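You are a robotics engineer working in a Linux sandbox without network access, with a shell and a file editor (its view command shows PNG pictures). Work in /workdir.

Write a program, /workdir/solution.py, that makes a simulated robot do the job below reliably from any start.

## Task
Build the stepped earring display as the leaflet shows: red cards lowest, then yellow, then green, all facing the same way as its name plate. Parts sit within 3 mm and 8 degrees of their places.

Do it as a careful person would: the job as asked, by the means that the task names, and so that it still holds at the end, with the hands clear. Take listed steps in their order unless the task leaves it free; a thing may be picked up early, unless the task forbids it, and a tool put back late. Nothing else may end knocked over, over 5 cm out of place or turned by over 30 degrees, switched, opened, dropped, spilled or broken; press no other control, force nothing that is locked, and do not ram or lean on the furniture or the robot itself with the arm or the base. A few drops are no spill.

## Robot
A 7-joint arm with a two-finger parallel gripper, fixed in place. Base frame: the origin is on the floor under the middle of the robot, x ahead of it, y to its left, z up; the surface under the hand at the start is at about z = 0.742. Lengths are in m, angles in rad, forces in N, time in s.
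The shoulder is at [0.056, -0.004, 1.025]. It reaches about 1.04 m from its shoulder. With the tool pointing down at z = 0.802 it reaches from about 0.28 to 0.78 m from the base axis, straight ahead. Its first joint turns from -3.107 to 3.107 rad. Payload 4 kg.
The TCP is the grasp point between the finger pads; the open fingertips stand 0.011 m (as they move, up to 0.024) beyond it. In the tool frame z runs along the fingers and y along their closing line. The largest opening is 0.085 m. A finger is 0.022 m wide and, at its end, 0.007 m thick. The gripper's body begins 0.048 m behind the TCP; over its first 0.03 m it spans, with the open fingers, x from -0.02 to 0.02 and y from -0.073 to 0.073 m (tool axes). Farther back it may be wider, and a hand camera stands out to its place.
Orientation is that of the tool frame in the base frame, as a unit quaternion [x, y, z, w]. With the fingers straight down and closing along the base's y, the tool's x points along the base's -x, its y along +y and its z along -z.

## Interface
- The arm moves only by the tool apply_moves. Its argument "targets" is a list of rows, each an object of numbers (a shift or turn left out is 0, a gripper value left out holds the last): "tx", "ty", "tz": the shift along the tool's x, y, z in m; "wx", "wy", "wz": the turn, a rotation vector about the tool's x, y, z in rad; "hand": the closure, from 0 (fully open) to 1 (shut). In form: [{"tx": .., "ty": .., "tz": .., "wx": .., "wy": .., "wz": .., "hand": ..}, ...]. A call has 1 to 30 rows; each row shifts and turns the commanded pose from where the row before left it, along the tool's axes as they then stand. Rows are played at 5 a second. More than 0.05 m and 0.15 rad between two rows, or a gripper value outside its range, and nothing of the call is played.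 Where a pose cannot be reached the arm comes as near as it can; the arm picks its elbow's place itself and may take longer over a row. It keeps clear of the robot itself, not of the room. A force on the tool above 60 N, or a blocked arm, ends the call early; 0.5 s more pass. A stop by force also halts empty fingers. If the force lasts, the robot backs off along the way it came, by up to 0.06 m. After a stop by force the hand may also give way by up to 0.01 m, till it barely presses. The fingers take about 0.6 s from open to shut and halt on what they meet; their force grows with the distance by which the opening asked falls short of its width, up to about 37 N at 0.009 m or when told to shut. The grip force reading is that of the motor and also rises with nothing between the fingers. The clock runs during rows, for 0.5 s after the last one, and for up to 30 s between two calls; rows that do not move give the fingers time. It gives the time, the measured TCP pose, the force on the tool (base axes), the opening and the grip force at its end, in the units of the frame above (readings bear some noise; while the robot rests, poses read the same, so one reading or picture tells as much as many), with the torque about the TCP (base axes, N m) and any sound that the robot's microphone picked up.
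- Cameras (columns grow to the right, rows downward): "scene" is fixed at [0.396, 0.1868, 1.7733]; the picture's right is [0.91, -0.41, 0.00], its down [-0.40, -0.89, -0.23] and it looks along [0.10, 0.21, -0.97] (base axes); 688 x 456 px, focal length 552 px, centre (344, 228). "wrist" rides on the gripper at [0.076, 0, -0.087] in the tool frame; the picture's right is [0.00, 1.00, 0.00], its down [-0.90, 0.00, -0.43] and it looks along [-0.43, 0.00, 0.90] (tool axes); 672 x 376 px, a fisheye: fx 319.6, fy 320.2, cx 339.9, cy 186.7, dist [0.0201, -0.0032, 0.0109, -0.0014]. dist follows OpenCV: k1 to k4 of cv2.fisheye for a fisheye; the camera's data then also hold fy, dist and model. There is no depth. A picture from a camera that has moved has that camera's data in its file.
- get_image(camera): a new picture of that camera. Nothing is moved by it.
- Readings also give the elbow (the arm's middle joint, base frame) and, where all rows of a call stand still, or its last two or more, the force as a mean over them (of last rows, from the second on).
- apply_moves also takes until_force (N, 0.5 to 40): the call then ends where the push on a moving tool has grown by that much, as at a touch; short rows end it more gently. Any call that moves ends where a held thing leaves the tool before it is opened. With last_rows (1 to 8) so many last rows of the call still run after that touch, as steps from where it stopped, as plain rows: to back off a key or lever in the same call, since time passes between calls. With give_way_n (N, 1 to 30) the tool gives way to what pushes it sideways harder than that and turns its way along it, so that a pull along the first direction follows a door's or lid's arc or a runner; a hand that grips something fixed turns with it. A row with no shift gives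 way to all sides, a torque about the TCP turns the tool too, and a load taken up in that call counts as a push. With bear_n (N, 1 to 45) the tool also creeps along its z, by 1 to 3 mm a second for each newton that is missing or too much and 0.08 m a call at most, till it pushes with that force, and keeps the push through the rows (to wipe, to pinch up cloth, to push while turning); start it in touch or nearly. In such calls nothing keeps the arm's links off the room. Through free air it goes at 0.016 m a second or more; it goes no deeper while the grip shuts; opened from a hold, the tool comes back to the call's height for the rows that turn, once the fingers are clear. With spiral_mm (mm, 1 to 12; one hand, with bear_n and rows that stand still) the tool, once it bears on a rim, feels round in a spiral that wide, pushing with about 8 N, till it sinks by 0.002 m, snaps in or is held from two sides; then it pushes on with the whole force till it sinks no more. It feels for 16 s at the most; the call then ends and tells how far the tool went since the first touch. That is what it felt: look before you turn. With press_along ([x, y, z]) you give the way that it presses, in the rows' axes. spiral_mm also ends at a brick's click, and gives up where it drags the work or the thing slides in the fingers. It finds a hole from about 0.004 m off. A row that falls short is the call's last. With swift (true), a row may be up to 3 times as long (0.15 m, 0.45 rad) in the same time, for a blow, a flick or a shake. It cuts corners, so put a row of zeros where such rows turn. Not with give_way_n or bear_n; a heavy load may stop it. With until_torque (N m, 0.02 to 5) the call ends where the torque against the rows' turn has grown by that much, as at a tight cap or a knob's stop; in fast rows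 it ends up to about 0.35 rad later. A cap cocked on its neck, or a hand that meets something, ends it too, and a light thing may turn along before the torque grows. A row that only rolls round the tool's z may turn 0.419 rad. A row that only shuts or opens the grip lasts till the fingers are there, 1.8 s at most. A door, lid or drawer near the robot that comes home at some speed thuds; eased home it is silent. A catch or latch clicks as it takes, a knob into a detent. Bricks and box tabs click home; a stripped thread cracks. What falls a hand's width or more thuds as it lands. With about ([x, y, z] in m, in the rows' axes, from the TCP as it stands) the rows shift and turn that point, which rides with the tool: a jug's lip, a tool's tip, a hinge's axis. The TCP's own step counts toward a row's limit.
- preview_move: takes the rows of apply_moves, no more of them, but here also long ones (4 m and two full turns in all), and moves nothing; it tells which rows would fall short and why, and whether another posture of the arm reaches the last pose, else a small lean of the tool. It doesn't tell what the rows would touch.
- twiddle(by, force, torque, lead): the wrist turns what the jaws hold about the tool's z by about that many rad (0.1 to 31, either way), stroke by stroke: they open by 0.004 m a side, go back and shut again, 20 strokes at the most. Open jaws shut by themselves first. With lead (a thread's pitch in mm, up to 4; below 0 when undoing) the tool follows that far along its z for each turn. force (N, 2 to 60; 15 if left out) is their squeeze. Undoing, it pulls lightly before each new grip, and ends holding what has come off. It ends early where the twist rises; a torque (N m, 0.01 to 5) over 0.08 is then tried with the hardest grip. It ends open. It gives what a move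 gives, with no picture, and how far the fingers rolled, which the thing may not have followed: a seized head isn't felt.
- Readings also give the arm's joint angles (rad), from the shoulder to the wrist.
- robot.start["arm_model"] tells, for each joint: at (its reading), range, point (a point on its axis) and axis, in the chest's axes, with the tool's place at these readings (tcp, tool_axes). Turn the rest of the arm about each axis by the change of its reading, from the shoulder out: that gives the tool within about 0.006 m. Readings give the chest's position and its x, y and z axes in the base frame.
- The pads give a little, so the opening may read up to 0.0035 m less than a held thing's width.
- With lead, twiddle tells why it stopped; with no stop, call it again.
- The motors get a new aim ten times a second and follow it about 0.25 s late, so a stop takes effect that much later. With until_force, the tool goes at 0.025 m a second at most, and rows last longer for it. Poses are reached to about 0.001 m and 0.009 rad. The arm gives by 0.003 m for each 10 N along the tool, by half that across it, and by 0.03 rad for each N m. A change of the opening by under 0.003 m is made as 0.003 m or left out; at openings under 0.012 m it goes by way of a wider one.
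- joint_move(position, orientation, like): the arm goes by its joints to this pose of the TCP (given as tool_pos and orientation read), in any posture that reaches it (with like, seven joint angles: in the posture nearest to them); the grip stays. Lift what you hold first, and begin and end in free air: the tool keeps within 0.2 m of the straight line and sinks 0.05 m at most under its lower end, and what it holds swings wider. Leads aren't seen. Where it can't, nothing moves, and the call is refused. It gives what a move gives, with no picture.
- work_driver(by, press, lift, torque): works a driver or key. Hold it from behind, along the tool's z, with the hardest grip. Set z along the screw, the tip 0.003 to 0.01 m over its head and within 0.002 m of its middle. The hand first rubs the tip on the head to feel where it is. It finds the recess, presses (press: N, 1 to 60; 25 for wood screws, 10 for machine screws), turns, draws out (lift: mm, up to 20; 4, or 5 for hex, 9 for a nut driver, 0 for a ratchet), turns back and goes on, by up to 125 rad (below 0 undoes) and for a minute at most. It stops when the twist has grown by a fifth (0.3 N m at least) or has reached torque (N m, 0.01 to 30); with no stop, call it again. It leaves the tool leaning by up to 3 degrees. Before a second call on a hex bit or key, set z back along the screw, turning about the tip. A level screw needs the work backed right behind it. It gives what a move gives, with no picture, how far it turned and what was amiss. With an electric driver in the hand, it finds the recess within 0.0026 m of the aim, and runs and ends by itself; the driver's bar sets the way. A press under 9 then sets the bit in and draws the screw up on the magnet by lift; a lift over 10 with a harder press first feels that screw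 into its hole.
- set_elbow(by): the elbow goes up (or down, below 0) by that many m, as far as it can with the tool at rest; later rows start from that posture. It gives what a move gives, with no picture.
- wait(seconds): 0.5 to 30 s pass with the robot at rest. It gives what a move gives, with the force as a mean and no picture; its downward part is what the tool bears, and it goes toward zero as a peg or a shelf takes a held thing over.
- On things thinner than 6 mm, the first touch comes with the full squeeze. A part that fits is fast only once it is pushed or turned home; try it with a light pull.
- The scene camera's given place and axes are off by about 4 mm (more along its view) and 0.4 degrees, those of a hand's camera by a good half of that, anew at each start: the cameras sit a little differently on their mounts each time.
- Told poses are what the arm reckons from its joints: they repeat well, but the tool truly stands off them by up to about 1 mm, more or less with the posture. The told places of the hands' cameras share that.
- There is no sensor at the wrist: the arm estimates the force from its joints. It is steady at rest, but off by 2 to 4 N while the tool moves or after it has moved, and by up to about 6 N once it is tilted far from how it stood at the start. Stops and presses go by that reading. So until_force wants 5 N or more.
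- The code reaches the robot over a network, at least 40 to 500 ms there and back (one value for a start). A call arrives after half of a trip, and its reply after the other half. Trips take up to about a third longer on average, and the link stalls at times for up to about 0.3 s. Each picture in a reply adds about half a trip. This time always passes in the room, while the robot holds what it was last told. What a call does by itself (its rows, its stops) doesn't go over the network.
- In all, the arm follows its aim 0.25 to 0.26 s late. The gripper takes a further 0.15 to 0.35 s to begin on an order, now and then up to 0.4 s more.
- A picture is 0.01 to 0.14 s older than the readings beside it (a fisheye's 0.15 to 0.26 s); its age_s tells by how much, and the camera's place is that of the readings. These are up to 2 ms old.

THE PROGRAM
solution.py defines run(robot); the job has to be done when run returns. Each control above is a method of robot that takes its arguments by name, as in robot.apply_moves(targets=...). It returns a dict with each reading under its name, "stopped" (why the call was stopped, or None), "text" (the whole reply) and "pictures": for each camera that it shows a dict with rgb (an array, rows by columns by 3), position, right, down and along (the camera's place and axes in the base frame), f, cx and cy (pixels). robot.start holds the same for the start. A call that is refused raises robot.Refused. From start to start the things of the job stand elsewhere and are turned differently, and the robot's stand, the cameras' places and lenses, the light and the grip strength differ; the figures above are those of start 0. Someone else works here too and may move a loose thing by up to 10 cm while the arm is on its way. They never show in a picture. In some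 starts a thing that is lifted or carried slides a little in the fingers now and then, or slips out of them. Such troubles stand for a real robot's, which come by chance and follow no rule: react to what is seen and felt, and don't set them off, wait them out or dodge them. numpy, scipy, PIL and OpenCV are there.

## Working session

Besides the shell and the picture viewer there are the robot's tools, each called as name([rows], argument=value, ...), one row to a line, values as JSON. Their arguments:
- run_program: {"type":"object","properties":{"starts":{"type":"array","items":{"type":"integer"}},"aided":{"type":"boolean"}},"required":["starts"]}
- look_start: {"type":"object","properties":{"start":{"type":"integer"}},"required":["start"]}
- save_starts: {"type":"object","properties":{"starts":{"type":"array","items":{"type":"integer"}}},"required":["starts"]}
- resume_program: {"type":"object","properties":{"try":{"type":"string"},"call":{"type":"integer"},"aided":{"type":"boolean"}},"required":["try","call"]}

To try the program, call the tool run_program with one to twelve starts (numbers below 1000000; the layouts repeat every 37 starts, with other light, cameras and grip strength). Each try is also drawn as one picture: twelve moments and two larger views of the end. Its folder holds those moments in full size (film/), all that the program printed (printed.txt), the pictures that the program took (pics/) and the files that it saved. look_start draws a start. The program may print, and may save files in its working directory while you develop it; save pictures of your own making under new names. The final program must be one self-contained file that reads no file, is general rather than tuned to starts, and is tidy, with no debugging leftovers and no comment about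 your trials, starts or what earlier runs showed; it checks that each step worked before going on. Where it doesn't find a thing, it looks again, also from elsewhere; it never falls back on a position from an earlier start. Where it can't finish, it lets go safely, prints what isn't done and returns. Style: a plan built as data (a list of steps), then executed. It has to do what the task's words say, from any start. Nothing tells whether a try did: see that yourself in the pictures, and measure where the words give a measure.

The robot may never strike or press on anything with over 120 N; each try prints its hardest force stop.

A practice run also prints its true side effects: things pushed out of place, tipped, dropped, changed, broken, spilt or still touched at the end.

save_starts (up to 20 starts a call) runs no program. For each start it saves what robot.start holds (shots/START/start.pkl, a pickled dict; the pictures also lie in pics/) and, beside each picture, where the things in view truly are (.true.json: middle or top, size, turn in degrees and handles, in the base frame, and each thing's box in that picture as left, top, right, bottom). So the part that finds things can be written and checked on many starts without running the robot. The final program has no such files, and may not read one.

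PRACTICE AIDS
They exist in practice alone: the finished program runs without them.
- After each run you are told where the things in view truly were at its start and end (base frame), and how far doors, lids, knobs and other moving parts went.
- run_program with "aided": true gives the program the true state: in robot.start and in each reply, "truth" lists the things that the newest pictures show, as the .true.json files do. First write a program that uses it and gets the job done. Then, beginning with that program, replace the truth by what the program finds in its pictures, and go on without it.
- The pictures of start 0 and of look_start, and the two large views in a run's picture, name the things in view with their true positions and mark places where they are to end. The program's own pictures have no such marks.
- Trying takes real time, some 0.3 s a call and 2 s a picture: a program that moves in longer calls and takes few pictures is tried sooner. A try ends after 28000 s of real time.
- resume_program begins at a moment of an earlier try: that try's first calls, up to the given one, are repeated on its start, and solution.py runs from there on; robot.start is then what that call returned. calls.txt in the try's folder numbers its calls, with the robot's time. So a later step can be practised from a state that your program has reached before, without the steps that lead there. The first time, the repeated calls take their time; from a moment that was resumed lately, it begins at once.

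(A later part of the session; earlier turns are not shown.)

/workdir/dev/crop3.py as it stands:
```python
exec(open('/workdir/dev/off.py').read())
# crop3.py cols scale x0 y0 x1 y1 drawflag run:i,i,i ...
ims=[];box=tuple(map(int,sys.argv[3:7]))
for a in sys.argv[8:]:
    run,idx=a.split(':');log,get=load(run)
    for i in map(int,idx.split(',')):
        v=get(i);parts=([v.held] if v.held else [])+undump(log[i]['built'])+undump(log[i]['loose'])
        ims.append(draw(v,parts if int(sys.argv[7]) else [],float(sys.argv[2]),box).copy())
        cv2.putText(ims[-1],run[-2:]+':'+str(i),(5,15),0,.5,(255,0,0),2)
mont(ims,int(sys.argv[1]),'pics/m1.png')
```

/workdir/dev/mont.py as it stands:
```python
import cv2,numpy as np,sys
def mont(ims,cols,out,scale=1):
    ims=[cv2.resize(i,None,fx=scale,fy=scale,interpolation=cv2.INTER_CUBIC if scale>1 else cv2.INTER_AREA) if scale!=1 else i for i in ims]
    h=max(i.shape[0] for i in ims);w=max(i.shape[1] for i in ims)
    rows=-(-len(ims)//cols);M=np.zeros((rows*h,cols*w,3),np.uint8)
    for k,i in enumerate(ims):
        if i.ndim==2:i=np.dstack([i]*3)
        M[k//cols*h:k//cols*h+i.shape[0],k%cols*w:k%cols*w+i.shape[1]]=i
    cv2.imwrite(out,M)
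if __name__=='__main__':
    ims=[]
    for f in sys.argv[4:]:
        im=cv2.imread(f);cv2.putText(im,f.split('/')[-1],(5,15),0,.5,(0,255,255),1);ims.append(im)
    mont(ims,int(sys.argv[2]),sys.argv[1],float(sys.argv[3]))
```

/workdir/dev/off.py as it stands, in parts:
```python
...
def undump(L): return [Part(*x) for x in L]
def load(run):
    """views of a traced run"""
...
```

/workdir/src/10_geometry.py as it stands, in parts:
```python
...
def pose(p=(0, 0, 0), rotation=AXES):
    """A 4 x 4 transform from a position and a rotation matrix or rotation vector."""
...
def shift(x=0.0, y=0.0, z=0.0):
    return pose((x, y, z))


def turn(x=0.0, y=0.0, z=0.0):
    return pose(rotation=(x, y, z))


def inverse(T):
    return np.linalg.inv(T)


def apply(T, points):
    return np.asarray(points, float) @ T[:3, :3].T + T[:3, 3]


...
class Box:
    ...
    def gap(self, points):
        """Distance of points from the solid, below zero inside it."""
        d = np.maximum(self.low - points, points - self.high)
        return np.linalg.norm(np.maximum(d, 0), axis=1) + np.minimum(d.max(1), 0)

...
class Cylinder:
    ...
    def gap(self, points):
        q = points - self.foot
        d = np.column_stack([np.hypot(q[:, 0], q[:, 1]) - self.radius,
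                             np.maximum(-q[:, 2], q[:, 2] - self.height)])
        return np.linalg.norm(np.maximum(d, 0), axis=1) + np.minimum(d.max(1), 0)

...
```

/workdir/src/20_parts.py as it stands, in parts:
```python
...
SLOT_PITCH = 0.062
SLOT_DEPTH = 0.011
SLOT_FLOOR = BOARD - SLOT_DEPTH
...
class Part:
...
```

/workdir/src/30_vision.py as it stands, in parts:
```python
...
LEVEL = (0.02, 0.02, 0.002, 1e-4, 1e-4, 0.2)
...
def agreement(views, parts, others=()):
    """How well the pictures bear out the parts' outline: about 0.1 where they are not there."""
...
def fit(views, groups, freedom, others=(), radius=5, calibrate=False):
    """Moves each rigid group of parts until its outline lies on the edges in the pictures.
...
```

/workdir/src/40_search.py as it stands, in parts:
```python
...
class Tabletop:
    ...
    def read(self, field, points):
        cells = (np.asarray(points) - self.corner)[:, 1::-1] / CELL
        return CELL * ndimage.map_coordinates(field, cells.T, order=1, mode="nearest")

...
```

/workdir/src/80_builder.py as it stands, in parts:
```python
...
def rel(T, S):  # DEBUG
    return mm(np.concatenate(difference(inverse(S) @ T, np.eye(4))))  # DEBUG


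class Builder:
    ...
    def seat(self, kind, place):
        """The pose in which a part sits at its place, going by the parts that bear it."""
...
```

View /workdir/pics/m1.png

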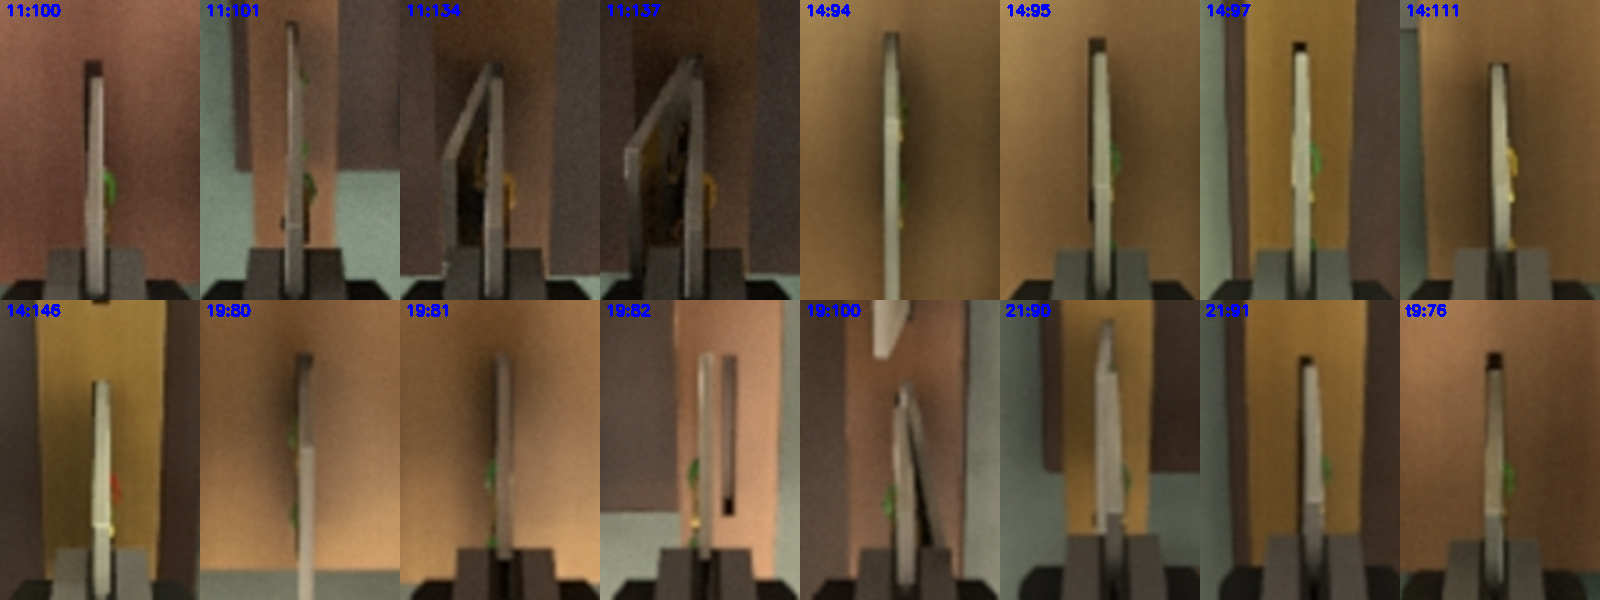

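```bash
cd /workdir && for s in 11 14 19; do echo == $s; awk '/^(green|yellow|red) /{on=1} on&&/^(green|yellow|red) |PLACED|down|SPIRAL/{print substr($0,1,100)}' runs/016_start$s/out.txt | sed 's/stopped in row 3: //; s/; the commanded.*one//' | cut -c1-78; done
```

```text
== 11
green card [-0.06  0.06  0.08] 539.9
  down [-0.4 -0.4 -0.2 -0.6 -2.3 -0.1] [-0.3, -0.7, 2.2] [0.11, -0.03, 0.13]
 PLACED 97 [-0.1  0.4  0.8 -4.2 -0.2 -4.9] 0.80
green card [0.   0.06 0.08] 589.6
  down [ 0.   0.3 -7.7 -2.4 -1.4  0.2] [0.5, 0.0, -0.5] [-0.04, 0.08, 0.06]
 PLACED 105 [-0.7 -0.2  0.7 21.4 -1.3 -4.3] 0.79
green card [0.06 0.06 0.08] 641.2
  down [ 0.3 -0.3  0.5 -1.6 -0.9 -4.4] [0.8, -1.9, 1.9] [0.19, 0.17, 0.15]
 PLACED 113 [ 0.1  1.1  0.4  2.5 -0.1 -6.4] 0.88
yellow card [-0.06  0.    0.05] 692.4
  down [-0.2 -0.6  1.1 -3.9  3.   3.6] [0.3, -1.6, 0.2] [0.2, 0.07, 0.16]
 PLACED 121 [ 0.4  0.1  3.1 -6.6  0.1 -4. ] 0.25
 PLACED 129 [  2.2  -0.2  -3.9  -3.5   1.3 -18.1] 0.34
  down [ 0.1 -1.2  8.6 -7.6  2.2  5.8] [-0.2, -3.2, 1.4] [0.45, -0.13, 0.14]
  SPIRAL None [-0.0019, 0.0022, -0.0004]
  down [ 3.1 -1.4  8.1 -6.3 -1.4 -5.6] [-0.6, -1.3, 9.5] [0.32, -0.12, 0.15]
  down [-0.8 -0.6 -5.7  0.3  1.7 12.8] [0.4, -1.2, 3.0] [0.22, -0.07, 0.08]
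 PLACED 140 [ -0.4   3.2   1.3  -5.4   0.5 -11.1] 0.59
yellow card [0.   0.   0.05] 877.5
  down [0.2 0.2 0.6 6.4 1.4 1.7] [0.2, -2.4, 1.9] [0.27, 0.01, 0.26]
 PLACED 148 [ 0.8  0.   1.1 -4.5  0.3 -6.2] 0.77
yellow card [0.06 0.   0.05] 923.7
red card [-0.06 -0.06  0.02] 923.7
  down [-0.2  0.2  0.8 -3.4  0.  -6.5] [0.5, -0.9, 1.3] [0.0, 0.1, 0.2]
 PLACED 156 [  0.6   0.2   0.6  -8.3   0.8 -10.8] 0.61
red card [ 0.   -0.06  0.02] 968.4
  down [-0.  -0.6  1.2 -1.9 -6.9  0.1] [-0.7, -2.8, 0.6] [0.35, 0.0, 0.04]
 PLACED 164 [ 1.  -0.4  1.  -6.7 -1.2  3.8] 0.65
red card [ 0.06 -0.06  0.02] 1020.5
  down [ 0.4 -0.4 -0.1 -2.6 -0.   1.7] [-1.1, -2.4, 1.5] [0.25, -0.13, 0.2]
 PLACED 172 [ 1.4  0.1  0.6 -1.1  0.2 -2.8] 0.85
== 14
green card [-0.06  0.06  0.08] 460.4
  down [-0.3  0.9  0.5  1.2  2.2 -0.5] [-0.9, -1.9, 0.3] [0.38, -0.05, 0.05]
 PLACED 84 [ 1.5 -0.5  4.9 -7.7  0.2 -5.7] 0.55
green card [0.   0.06 0.08] 503.9
  down [ 0.1  0.8  0.7  3.2 -1.5 -3.7] [-0.4, 0.5, 0.8] [0.12, 0.06, -0.07]
 PLACED 92 [ 0.5  0.6  0.6 -8.3  0.6 -8.9] 0.42
green card [0.06 0.06 0.08] 544.0
  down [ 0.1  0.2 -7.6 -5.6  2.1  6.3] [-0.5, 0.2, 1.5] [0.08, -0.1, -0.18]
 PLACED 100 [  0.6  -0.9  -0.5 -13.2  -1.9 -12.2] 0.51
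yellow card [-0.06  0.    0.05] 584.9
  down [ 0.   0.   0.5 -3.2  4.4  8.3] [-0.6, -0.6, 0.0] [-0.02, -0.12, 0.08]
 PLACED 108 [ -0.3  -0.2   0.2 -10.6  -0.3  10. ] 0.64
yellow card [0.   0.   0.05] 628.1
  down [ 0.1  0.  -1.2 -3.  -6.5 -4.4] [0.1, 0.7, 2.2] [-0.13, 0.04, 0.0]
 PLACED 116 [ 0.2 -0.2  0.8 -1.3  0.1 -0.4] 0.88
yellow card [0.06 0.   0.05] 673.8
  down [-0.9  0.1  0.6 -0.1  3.5  0.6] [-2.3, -0.1, 1.8] [0.0, -0.29, -0.11]
 PLACED 124 [-1.  -0.6 -0.5 -4.1 -0.4  0.4] 0.81
red card [-0.06 -0.06  0.02] 713.4
  down [ 0.6 -0.1  0.9 -2.7 -2.  -0.8] [-1.2, 0.4, 0.9] [-0.07, -0.31, 0.1]
 PLACED 132 [ -0.1   1.3   3.4  -8.3  -0.2 -11.5] 0.28
 PLACED 140 [  0.3   2.1   2.6 -20.2  -2.    4.4] 0.52
red card [ 0.   -0.06  0.02] 789.3
  down [-0.4 -0.1  6.4  1.1 -1.8 -2.5] [-1.6, -0.1, 3.0] [0.01, -0.16, -0.03]
  SPIRAL it sank and bears again, or is held from two sides; the commanded pos
  down [-2.8 -1.  -4.3 -1.2 -9.3 -2.7] [0.5, -1.6, -0.1] [0.19, 0.1, -0.1]
 PLACED 149 [-1.8 -0.1 -1.3 -2.   0.2 -0.9] 0.87
red card [ 0.06 -0.06  0.02] 859.6
== 19
green card [-0.06  0.06  0.08] 358.4
  down [-0.5 -0.1 -1.2 -3.4  0.9 -2.9] [-1.0, -2.5, 6.5] [0.36, 0.14, 0.02]
 PLACED 78 [ 0.7 -1.5  1.5  1.3 -1.3  6.6] 0.48
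green card [0.   0.06 0.08] 395.8
  down [ 0.2  0.3 -1.4  1.7  5.8 -0.3] [-2.2, 0.3, 6.8] [0.06, -0.3, 0.13]
 PLACED 86 [-0.5 -0.9 -0.1 -2.1 -0.6 -3.2] 0.25
 PLACED 94 [ 0.9  0.9  0.9 10.6  0.4  0.6] 0.24
  down [-0.5 -1.   7.2 -2.9  3.8 -2.6] [-0.7, -1.7, 0.8] [0.26, -0.11, -0.12]
  SPIRAL it sank and bears again, or is held from two sides; the commanded pos
  down [-0.4  1.4  0.7 -7.5  4.  -2.4] [-1.5, 0.7, 2.0] [-0.18, -0.08, -0.06]
 PLACED 103 [ 0.1  0.3  0.3  4.6 -0.2  4.8] 0.23
 PLACED 111 [ 1.1 -0.   3.2 55.7  1.2  0. ] 0.23
green card [0.06 0.06 0.08] 564.0
yellow card [-0.06  0.    0.05] 564.0
  down [-0.6  0.  -0.4 -2.2  0.9  1.2] [-1.4, -0.1, 0.8] [0.09, -0.25, 0.0]
 PLACED 119 [-0.6  0.3  2.6 -4.7  0.8 -8.5] 0.54
yellow card [0.   0.   0.05] 616.9
  down [-0.4  0.4 -0.1 -1.4 -2.8 -4.4] [-1.5, -0.6, -0.3] [0.12, -0.14, 0.01]
 PLACED 127 [-0.4  0.3  0.7 -1.6  0.3 -6.3] 0.85
yellow card [0.06 0.   0.05] 649.2
  down [-0.6  0.8 11.6  4.6  7.7  0.4] [0.2, -0.1, -0.5] [0.08, 0.04, 0.1]
  SPIRAL it sank and bears again, or is held from two sides; the commanded pos
  down [ 2.2  1.7  1.3 -0.5  9.3  1.7] [-2.2, 0.8, 0.7] [0.0, -0.16, -0.07]
 PLACED 136 [ 0.9  2.2  0.7  6.9 -0.1 10.6] 0.76
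red card [-0.06 -0.06  0.02] 694.8
  down [-0.6  0.7 10.   0.2 -1.2 -0.1] [-1.8, 0.7, -1.7] [0.05, -0.21, 0.02]
  SPIRAL None [0.0002, -0.0019, -0.0002]
  down [ 1.4  0.6 -0.5 16.5  4.3  5.2] [-2.0, 2.9, 7.7] [0.13, -0.25, 0.08]
 PLACED 145 [ 0.9 -1.4  0.6 15.3 -0.   5.1] 0.80
red card [ 0.   -0.06  0.02] 746.2
  down [-0.   0.1  0.7 -5.1  2.8 -7.2] [-1.3, 1.0, 1.1] [0.04, -0.25, -0.02]
 PLACED 153 [  0.7   0.2   0.9 -11.9   0.1   4. ] 0.34
 PLACED 161 [ 1.2  2.5  1.9 -2.4  0.3 -0. ] 0.51
red card [ 0.06 -0.06  0.02] 813.1
  down [ 1.1  0.9 12.4 -2.3 -2.1  6.1] [-1.1, -1.0, -0.7] [0.24, -0.22, 0.1]
  SPIRAL None [-0.0013, 0.0011, -0.0004]
  down [-0.9  0.8  1.3 -2.7 -8.2 16.6] [-1.3, -4.6, 8.1] [0.1, -0.13, -0.09]
 PLACED 170 [-1.3 -0.2  0.3 -2.9  0.3 10. ] 0.79
```

```bash
cd /workdir && python dev/crop3.py 3 0.8 0 0 672 376 1 016*t11:120,121,124,125 016*t14:131,132 016*t19:152,153,86
```

```text
(no output)
```

View /workdir/pics/m1.png

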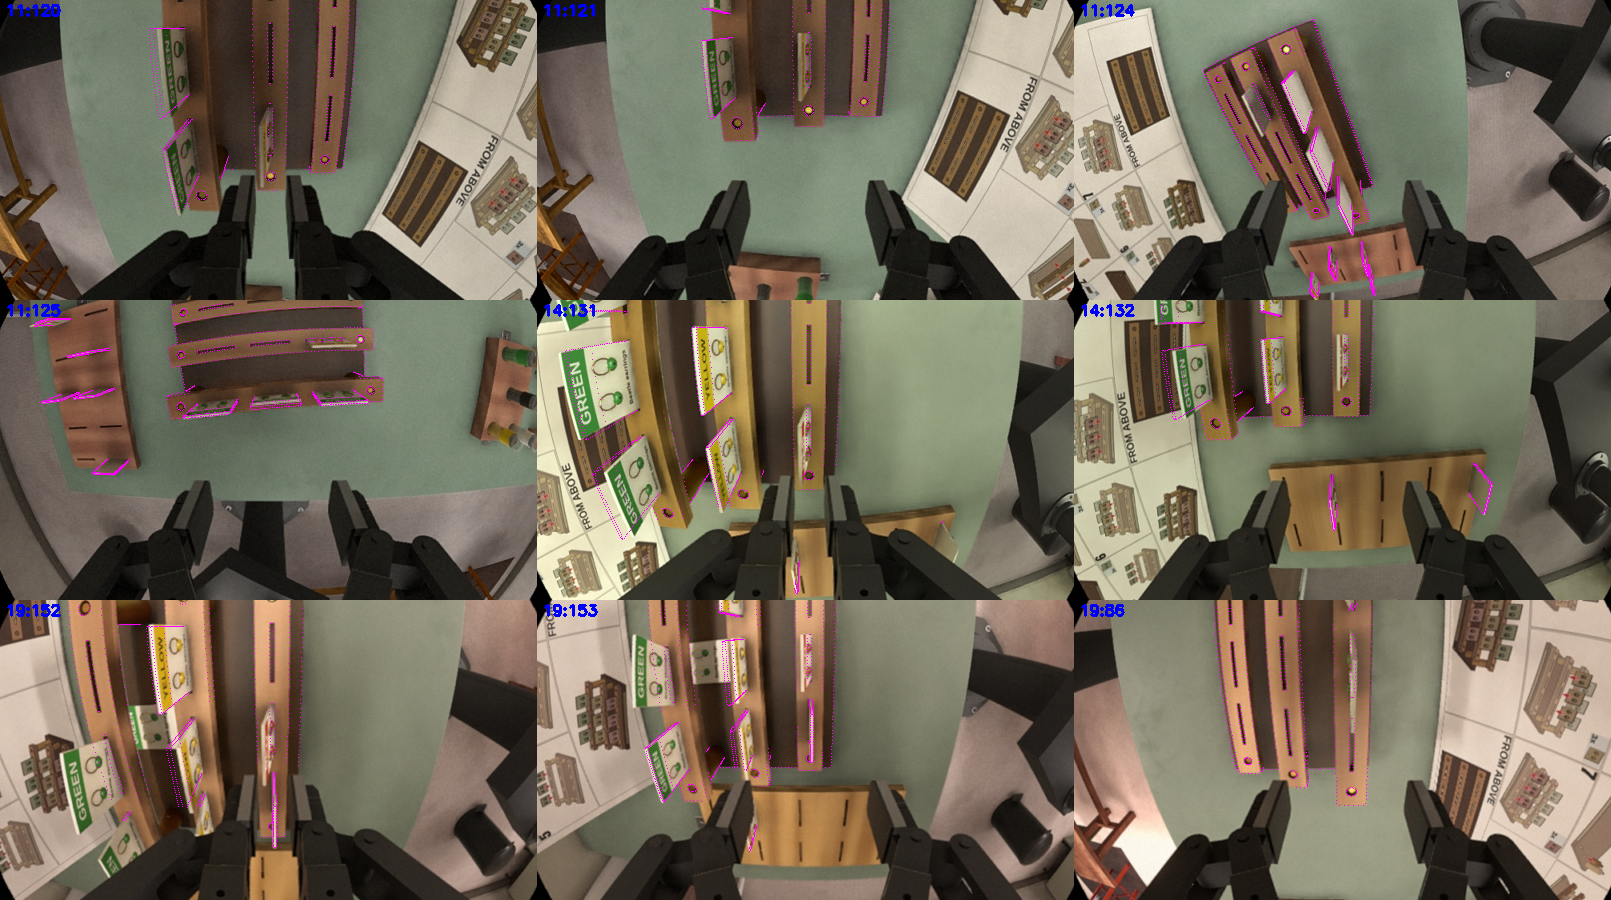

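```bash
cd /workdir && cat > dev/t5.py <<'E'
exec(open('/workdir/dev/off.py').read())
def leanfit(views,part,seat,others):
    C=[]
    for lean in np.linspace(-0.12,0.12,17):
        c=Part(part.kind,seat@shift(z=SLOT_DEPTH/2)@turn(x=lean)@shift(z=-SLOT_DEPTH/2),True)
        C.append((agreement(views,[c],others),c))
    c=max(C,key=lambda x:x[0])[1]
    fit(views,[[c]],(0.0007,0.0004,0.0003,0.03,0.001,0.005),others,radius=0)
    return c,agreement(views,[c],others)
for run in sys.argv[1:]:
    log,get=load(run);print(run)
    idx=[i for i,e in enumerate(log) if e['tag'].endswith('fit_part/high_view') and len(e['built'])>=6]
    for i in idx:
        j=min(i+1,len(log)-1)
        built=undump(log[j]['built']);views=[get(i-1),get(i)]
        frame=[p for p in built if not p.slotted];fit(views,[frame],LEVEL,built)
        out=[]
        for p in built:
            if not p.slotted: continue
            rail=min((r for r in frame if r.kind=='rail'),key=lambda r:r.gap([p.pose[:3,3]]))
            R=rail.pose@turn(z=np.pi*(rail.pose[:3,0]@p.pose[:3,0]<0))
            x=round(apply(inverse(R),p.middle)[0]/SLOT_PITCH)*SLOT_PITCH
            c,a=leanfit(views,p,R@shift(x,0,SLOT_FLOOR),[q for q in built if q is not p])
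            p.pose=c.pose
            out.append('%4.0f(%d)'%(rel(c.pose,R)[3],a*10) if a>.3 else '   .   ')
        if out: print(i,*out)
E
python dev/t5.py 016*t21 016*t14 016*t11
```

```text
016*t21
86  -41(7)
94 -112(7)    8(7)
102    .       6(7)    8(8)
110 -103(7)    8(6)  -13(4)  -66(7)
118  -90(7)    8(7)    7(7)  -71(7)  -10(7)
127    .      14(7)   -1(7)  115(7)  105(7) -105(7)
136 -105(7)   15(6)  -43(6)  111(7)  115(6)    .     -55(7)
144 -104(6)   10(7)   -1(6)  103(5)  111(7) -102(8)  -57(7)   -9(8)
153 -136(5)    8(7)   10(6)  101(4)  106(5)  -97(8)  115(7)   -9(8)
016*t14
84  110(8)
92  114(8) -110(7)
100  110(7) -111(7)  -20(4)
108  113(7)  -97(6)    5(4)   -9(6)
116  106(5) -103(8)    .      -3(8)   -2(8)
124  107(5) -106(7)  105(3)   -2(7)   -9(8)   -3(8)
132  114(7) -101(7)    .       6(8)   12(8)    .   
149  117(6)  -94(7)    .       0(6)    8(8)   11(8) -111(6)
016*t11
97   -3(8)
105   -6(8)   24(7)
113   -1(7)  106(7)    2(8)
121    4(6)  107(6)    .   
140    9(6)  112(5)    .      -7(6)
148    5(6)  113(6)   11(5) -115(6)   -4(7)
156    3(6)  108(7)    .     -50(4)    4(8)   -8(6)
164    7(5)  108(6)    7(6)  -53(5)    1(8)   -7(6)   -5(6)
172   29(3)  128(6)    0(6)  -54(5)    5(5)  -24(7)   11(7)
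```

```bash
cd /workdir && grep -B4 -A4 -m1 "not where" runs/016_start10/out.txt runs/016_start14/out.txt runs/016_start11/out.txt -h; grep -h -B4 -A5 -m1 "met some" runs/016_start21/out.txt; grep -h plate runs/016*/out.txt; grep -A28 "135.7" runs/016_start9/out.txt | cut -c1-100
```

```text
short post [0.1  0.   0.02] 186.3
 take cost 1.9 pitch 34 lean 0.0 0.0
  part 35 [ 0.7  0.2 -0.   0.  -0.   0. ] 0.75
  part 36 [-1.5  0.4  2.   0.  -0.  -9.8] 0.27
TROUBLE the short post is not where it was
 PLACED 44 [-0.6  0.8  0.  -0.  -0.   0. ] 0.03
 take cost 1.9 pitch 34 lean 0.0 0.0
  part 45 [ 0.8  0.3 -0.1 -0.  -0.  -0.1] 0.74
  part 46 [ -1.2   0.7   1.7  -0.   -0.  124. ] 0.22
--
 PLACED 26 [ 0.3 -0.1  0.  -0.   0.   0. ] 0.67
short post [-0.1   0.    0.02] 160.3
 take cost 0.7 pitch 7 lean 0.0 0.0
  part 27 [  -0.    -0.2   -0.1   -0.     0.  -148.9] 0.22
TROUBLE the short post is not where it was
 PLACED 35 [ 0.8 -1.2 -0.   0.   0.  -0. ] -0.02
 take cost 0.7 pitch 7 lean 0.0 0.0
  part 36 [ 0.2  0.7 -0.1  0.   0.  -0.3] 0.80
  part 37 [ 0.  -0.4  0.3  0.   0.  -0.4] 0.77
--
rail [0.   0.   0.05] 359.7
 take cost 0.7 pitch -7 lean 0.0 0.0
  part 60 [-0.2  0.5  0.1  0.  -0.  -1.1] 0.91
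  part 61 [ 0.  -0.9  0.5  0.   0.   0.8] 0.09
TROUBLE the rail is not where it was
 PLACED 69 [-0.1  0.8 -0.1  0.  -0.  -2.1] 0.16
 take cost 0.4 pitch -0 lean 0.0 0.0
  part 70 [ 0.1 -0.2  0.1 -0.   0.  -0.5] 0.90
  part 71 [-0.3 -0.1  0.  -0.  -0.   0.5] 0.90
rail [0.   0.06 0.08] 320.7
 take cost 9.6 pitch -14 lean 0.0 0.0
  part 60 [ 0.3 -0.1  0.2 -0.   0.  -0.7] 0.91
  part 61 [ 0.3  0.   0.6  0.   0.  -0.1] 0.91
TROUBLE the fingers have met something beside the rail
 PLACED 69 [-0.6 -1.2 -0.   0.   0.  -2.4] 0.14
 take cost 10.9 pitch 0 lean 0.0 0.0
  part 70 [ 0.3  0.1  0.1 -0.  -0.  -1.4] 0.91
  part 71 [ 0.1 -0.1  0.3 -0.   0.   0.6] 0.92
  shut 26.0 [0.3, -1.8, 2.5]
plate [0.0, 2.495760917663574]
plate [0.0, 0.9929904937744141]
plate [1.0805943012237549, 0.9929904937744141]
plate [1.0805943012237549, 1.0383529663085938]
NOT DONE find the parts the name plate is not found
plate [0.0, 2.23323655128479]
plate [0.0, 2.1480517387390137]
plate [0.0, 1.6078014373779297]
plate [0.0, 2.335569143295288]
short post [-0.1   0.    0.02] 135.7
 take cost 2.1 pitch -7 lean 0.0 0.0
  part 27 [ 0.1 -0.4 -0.1  0.  -0.   0. ] 0.77
  part 28 [-0.3  0.5 -0.5  0.   0.   0.1] 0.63
  shut 21.6 [-1.1, -0.7, -0.8]
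  slide 0.0 0.45 0.45  held 29 [-0.3 -0.   0.1 -0.1 -0.5 -0. ] 0.54 21.6 
TROUBLE the part has slipped out of the fingers
 PLACED 37 [ 0.  -2.1 -0.   0.   0.  -0. ] -0.01
 take cost 2.0 pitch -7 lean 0.0 0.0
  part 38 [-0.2  0.3 -0.2  0.   0.  -0. ] 0.77
  part 39 [-0.1 -0.1 -0.1 -0.  -0.  -0. ] 0.74
  shut 21.6 [0.5, 0.1, 0.2]
  slide 0.0 0.56 0.56  held 40 [-0.1 -0.   0.   0.2 -0.2  0. ] 0.58 21.6 
  slide 0.0 0.52 0.52  held 41 [ 0.1 -0.1 -0.   0.3 -0.2  0. ] 0.53 21.6 
  display [-0.5 -0.2 -1.1  0.  -0.   1.7] 0.70
TROUBLE the part has slipped out of the fingers
 PLACED 49 [-0.5 -0.4 -0.1  0.   0.  -0. ] 0.60
short post [0.1  0.   0.02] 260.7
NOT DONE fit the right short post FAILED
rail [ 0.   -0.06  0.02] 260.7
 take cost 1.1 pitch -0 lean 0.0 0.0
  part 50 [ 0.1 -0.2 -0.   0.   0.   0.5] 0.92
  part 51 [ 0.1 -0.   0.4  0.   0.  -0.7] 0.92
  shut 26.0 [0.0, -0.6, 0.2]
  slide 0.0 0.85 0.85  held 52 [-0.2 -0.  -0.   0.1  0.4 -1.1] 0.87 26.0 
  slide 0.0 0.83 0.83  held 53 [-0.1 -0.1 -0.1  0.1  0.7  1.7] 0.84 26.0 
  display [ 1.3  1.1 -1.2 -0.  -0.   1. ] 0.81
  slide 0.0 0.88 0.88  held 54 [-0.1  0.  -0.  -0.   0.3 -0.3] 0.88 26.0 
  display [-1.2 -0.9  1.2  0.   0.  -0.6] 0.80
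```

```bash
cd /workdir && python dev/crop3.py 3 0.8 0 0 672 376 1 016*t10:36 016*t14:27 016*t11:61,12,14 016*t21:61 016*t9:33,34,45; grep "left the" runs/016_start9/moves.txt | cut -c1-200; grep -h -B2 -A3 "apply.*force on" runs/016_start21/moves.txt | awk '$5>320 && $5<345' | cut -c1-160
```

```text
75 apply_moves 18 t 155.6 [635.6 194.1 850.3] q [ 0.49  0.99  0.46  0.96 -0.41  1.38 -0.1 ] F [0.0, 0.8, -0.7] op 0.0 stopped in row 5: the held thing left the tool; the commanded pose is now the meas
105 apply_moves 10 t 227.8 [486.3 447.  841.8] q [ 0.96  1.01  0.51  0.96 -0.52  1.37 -0.51] F [0.0, 0.2, 0.5] op 0.0 stopped in row 6: the held thing left the tool; the commanded pose is now the meas
152 apply_moves 7 t 320.7 [413.6 412.4 936.6] q [ 0.67  0.65  0.01  1.37 -0.4   1.18 -1.33] F [0.8, -1.8, -2.0] op 0.0601 
157 apply_moves 12 t 333.5 [321.  355.4 800.3] q [ 0.81  0.75 -0.43  1.77  0.67  0.9   0.66] F [1.8, -1.3, -2.4] op 0.0601 
159 apply_moves 3 t 335.5 [321.8 355.7 800.6] q [ 0.81  0.75 -0.43  1.77  0.67  0.9   0.66] F [1.9, -1.4, -3.0] op 0.0418 
160 apply_moves 6 t 337.6 [321.4 355.9 779.4] q [ 0.82  0.79 -0.41  1.78  0.7   0.86  0.63] F [-0.2, -2.9, -0.2] op 0.0418 stopped in row 6: the force on the to
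161 apply_moves 12 t 340.6 [320.7 357.5 988.8] q [ 0.73  0.49 -0.56  1.52  0.47  1.36  0.9 ] F [1.8, -1.9, -2.2] op 0.0418 
```

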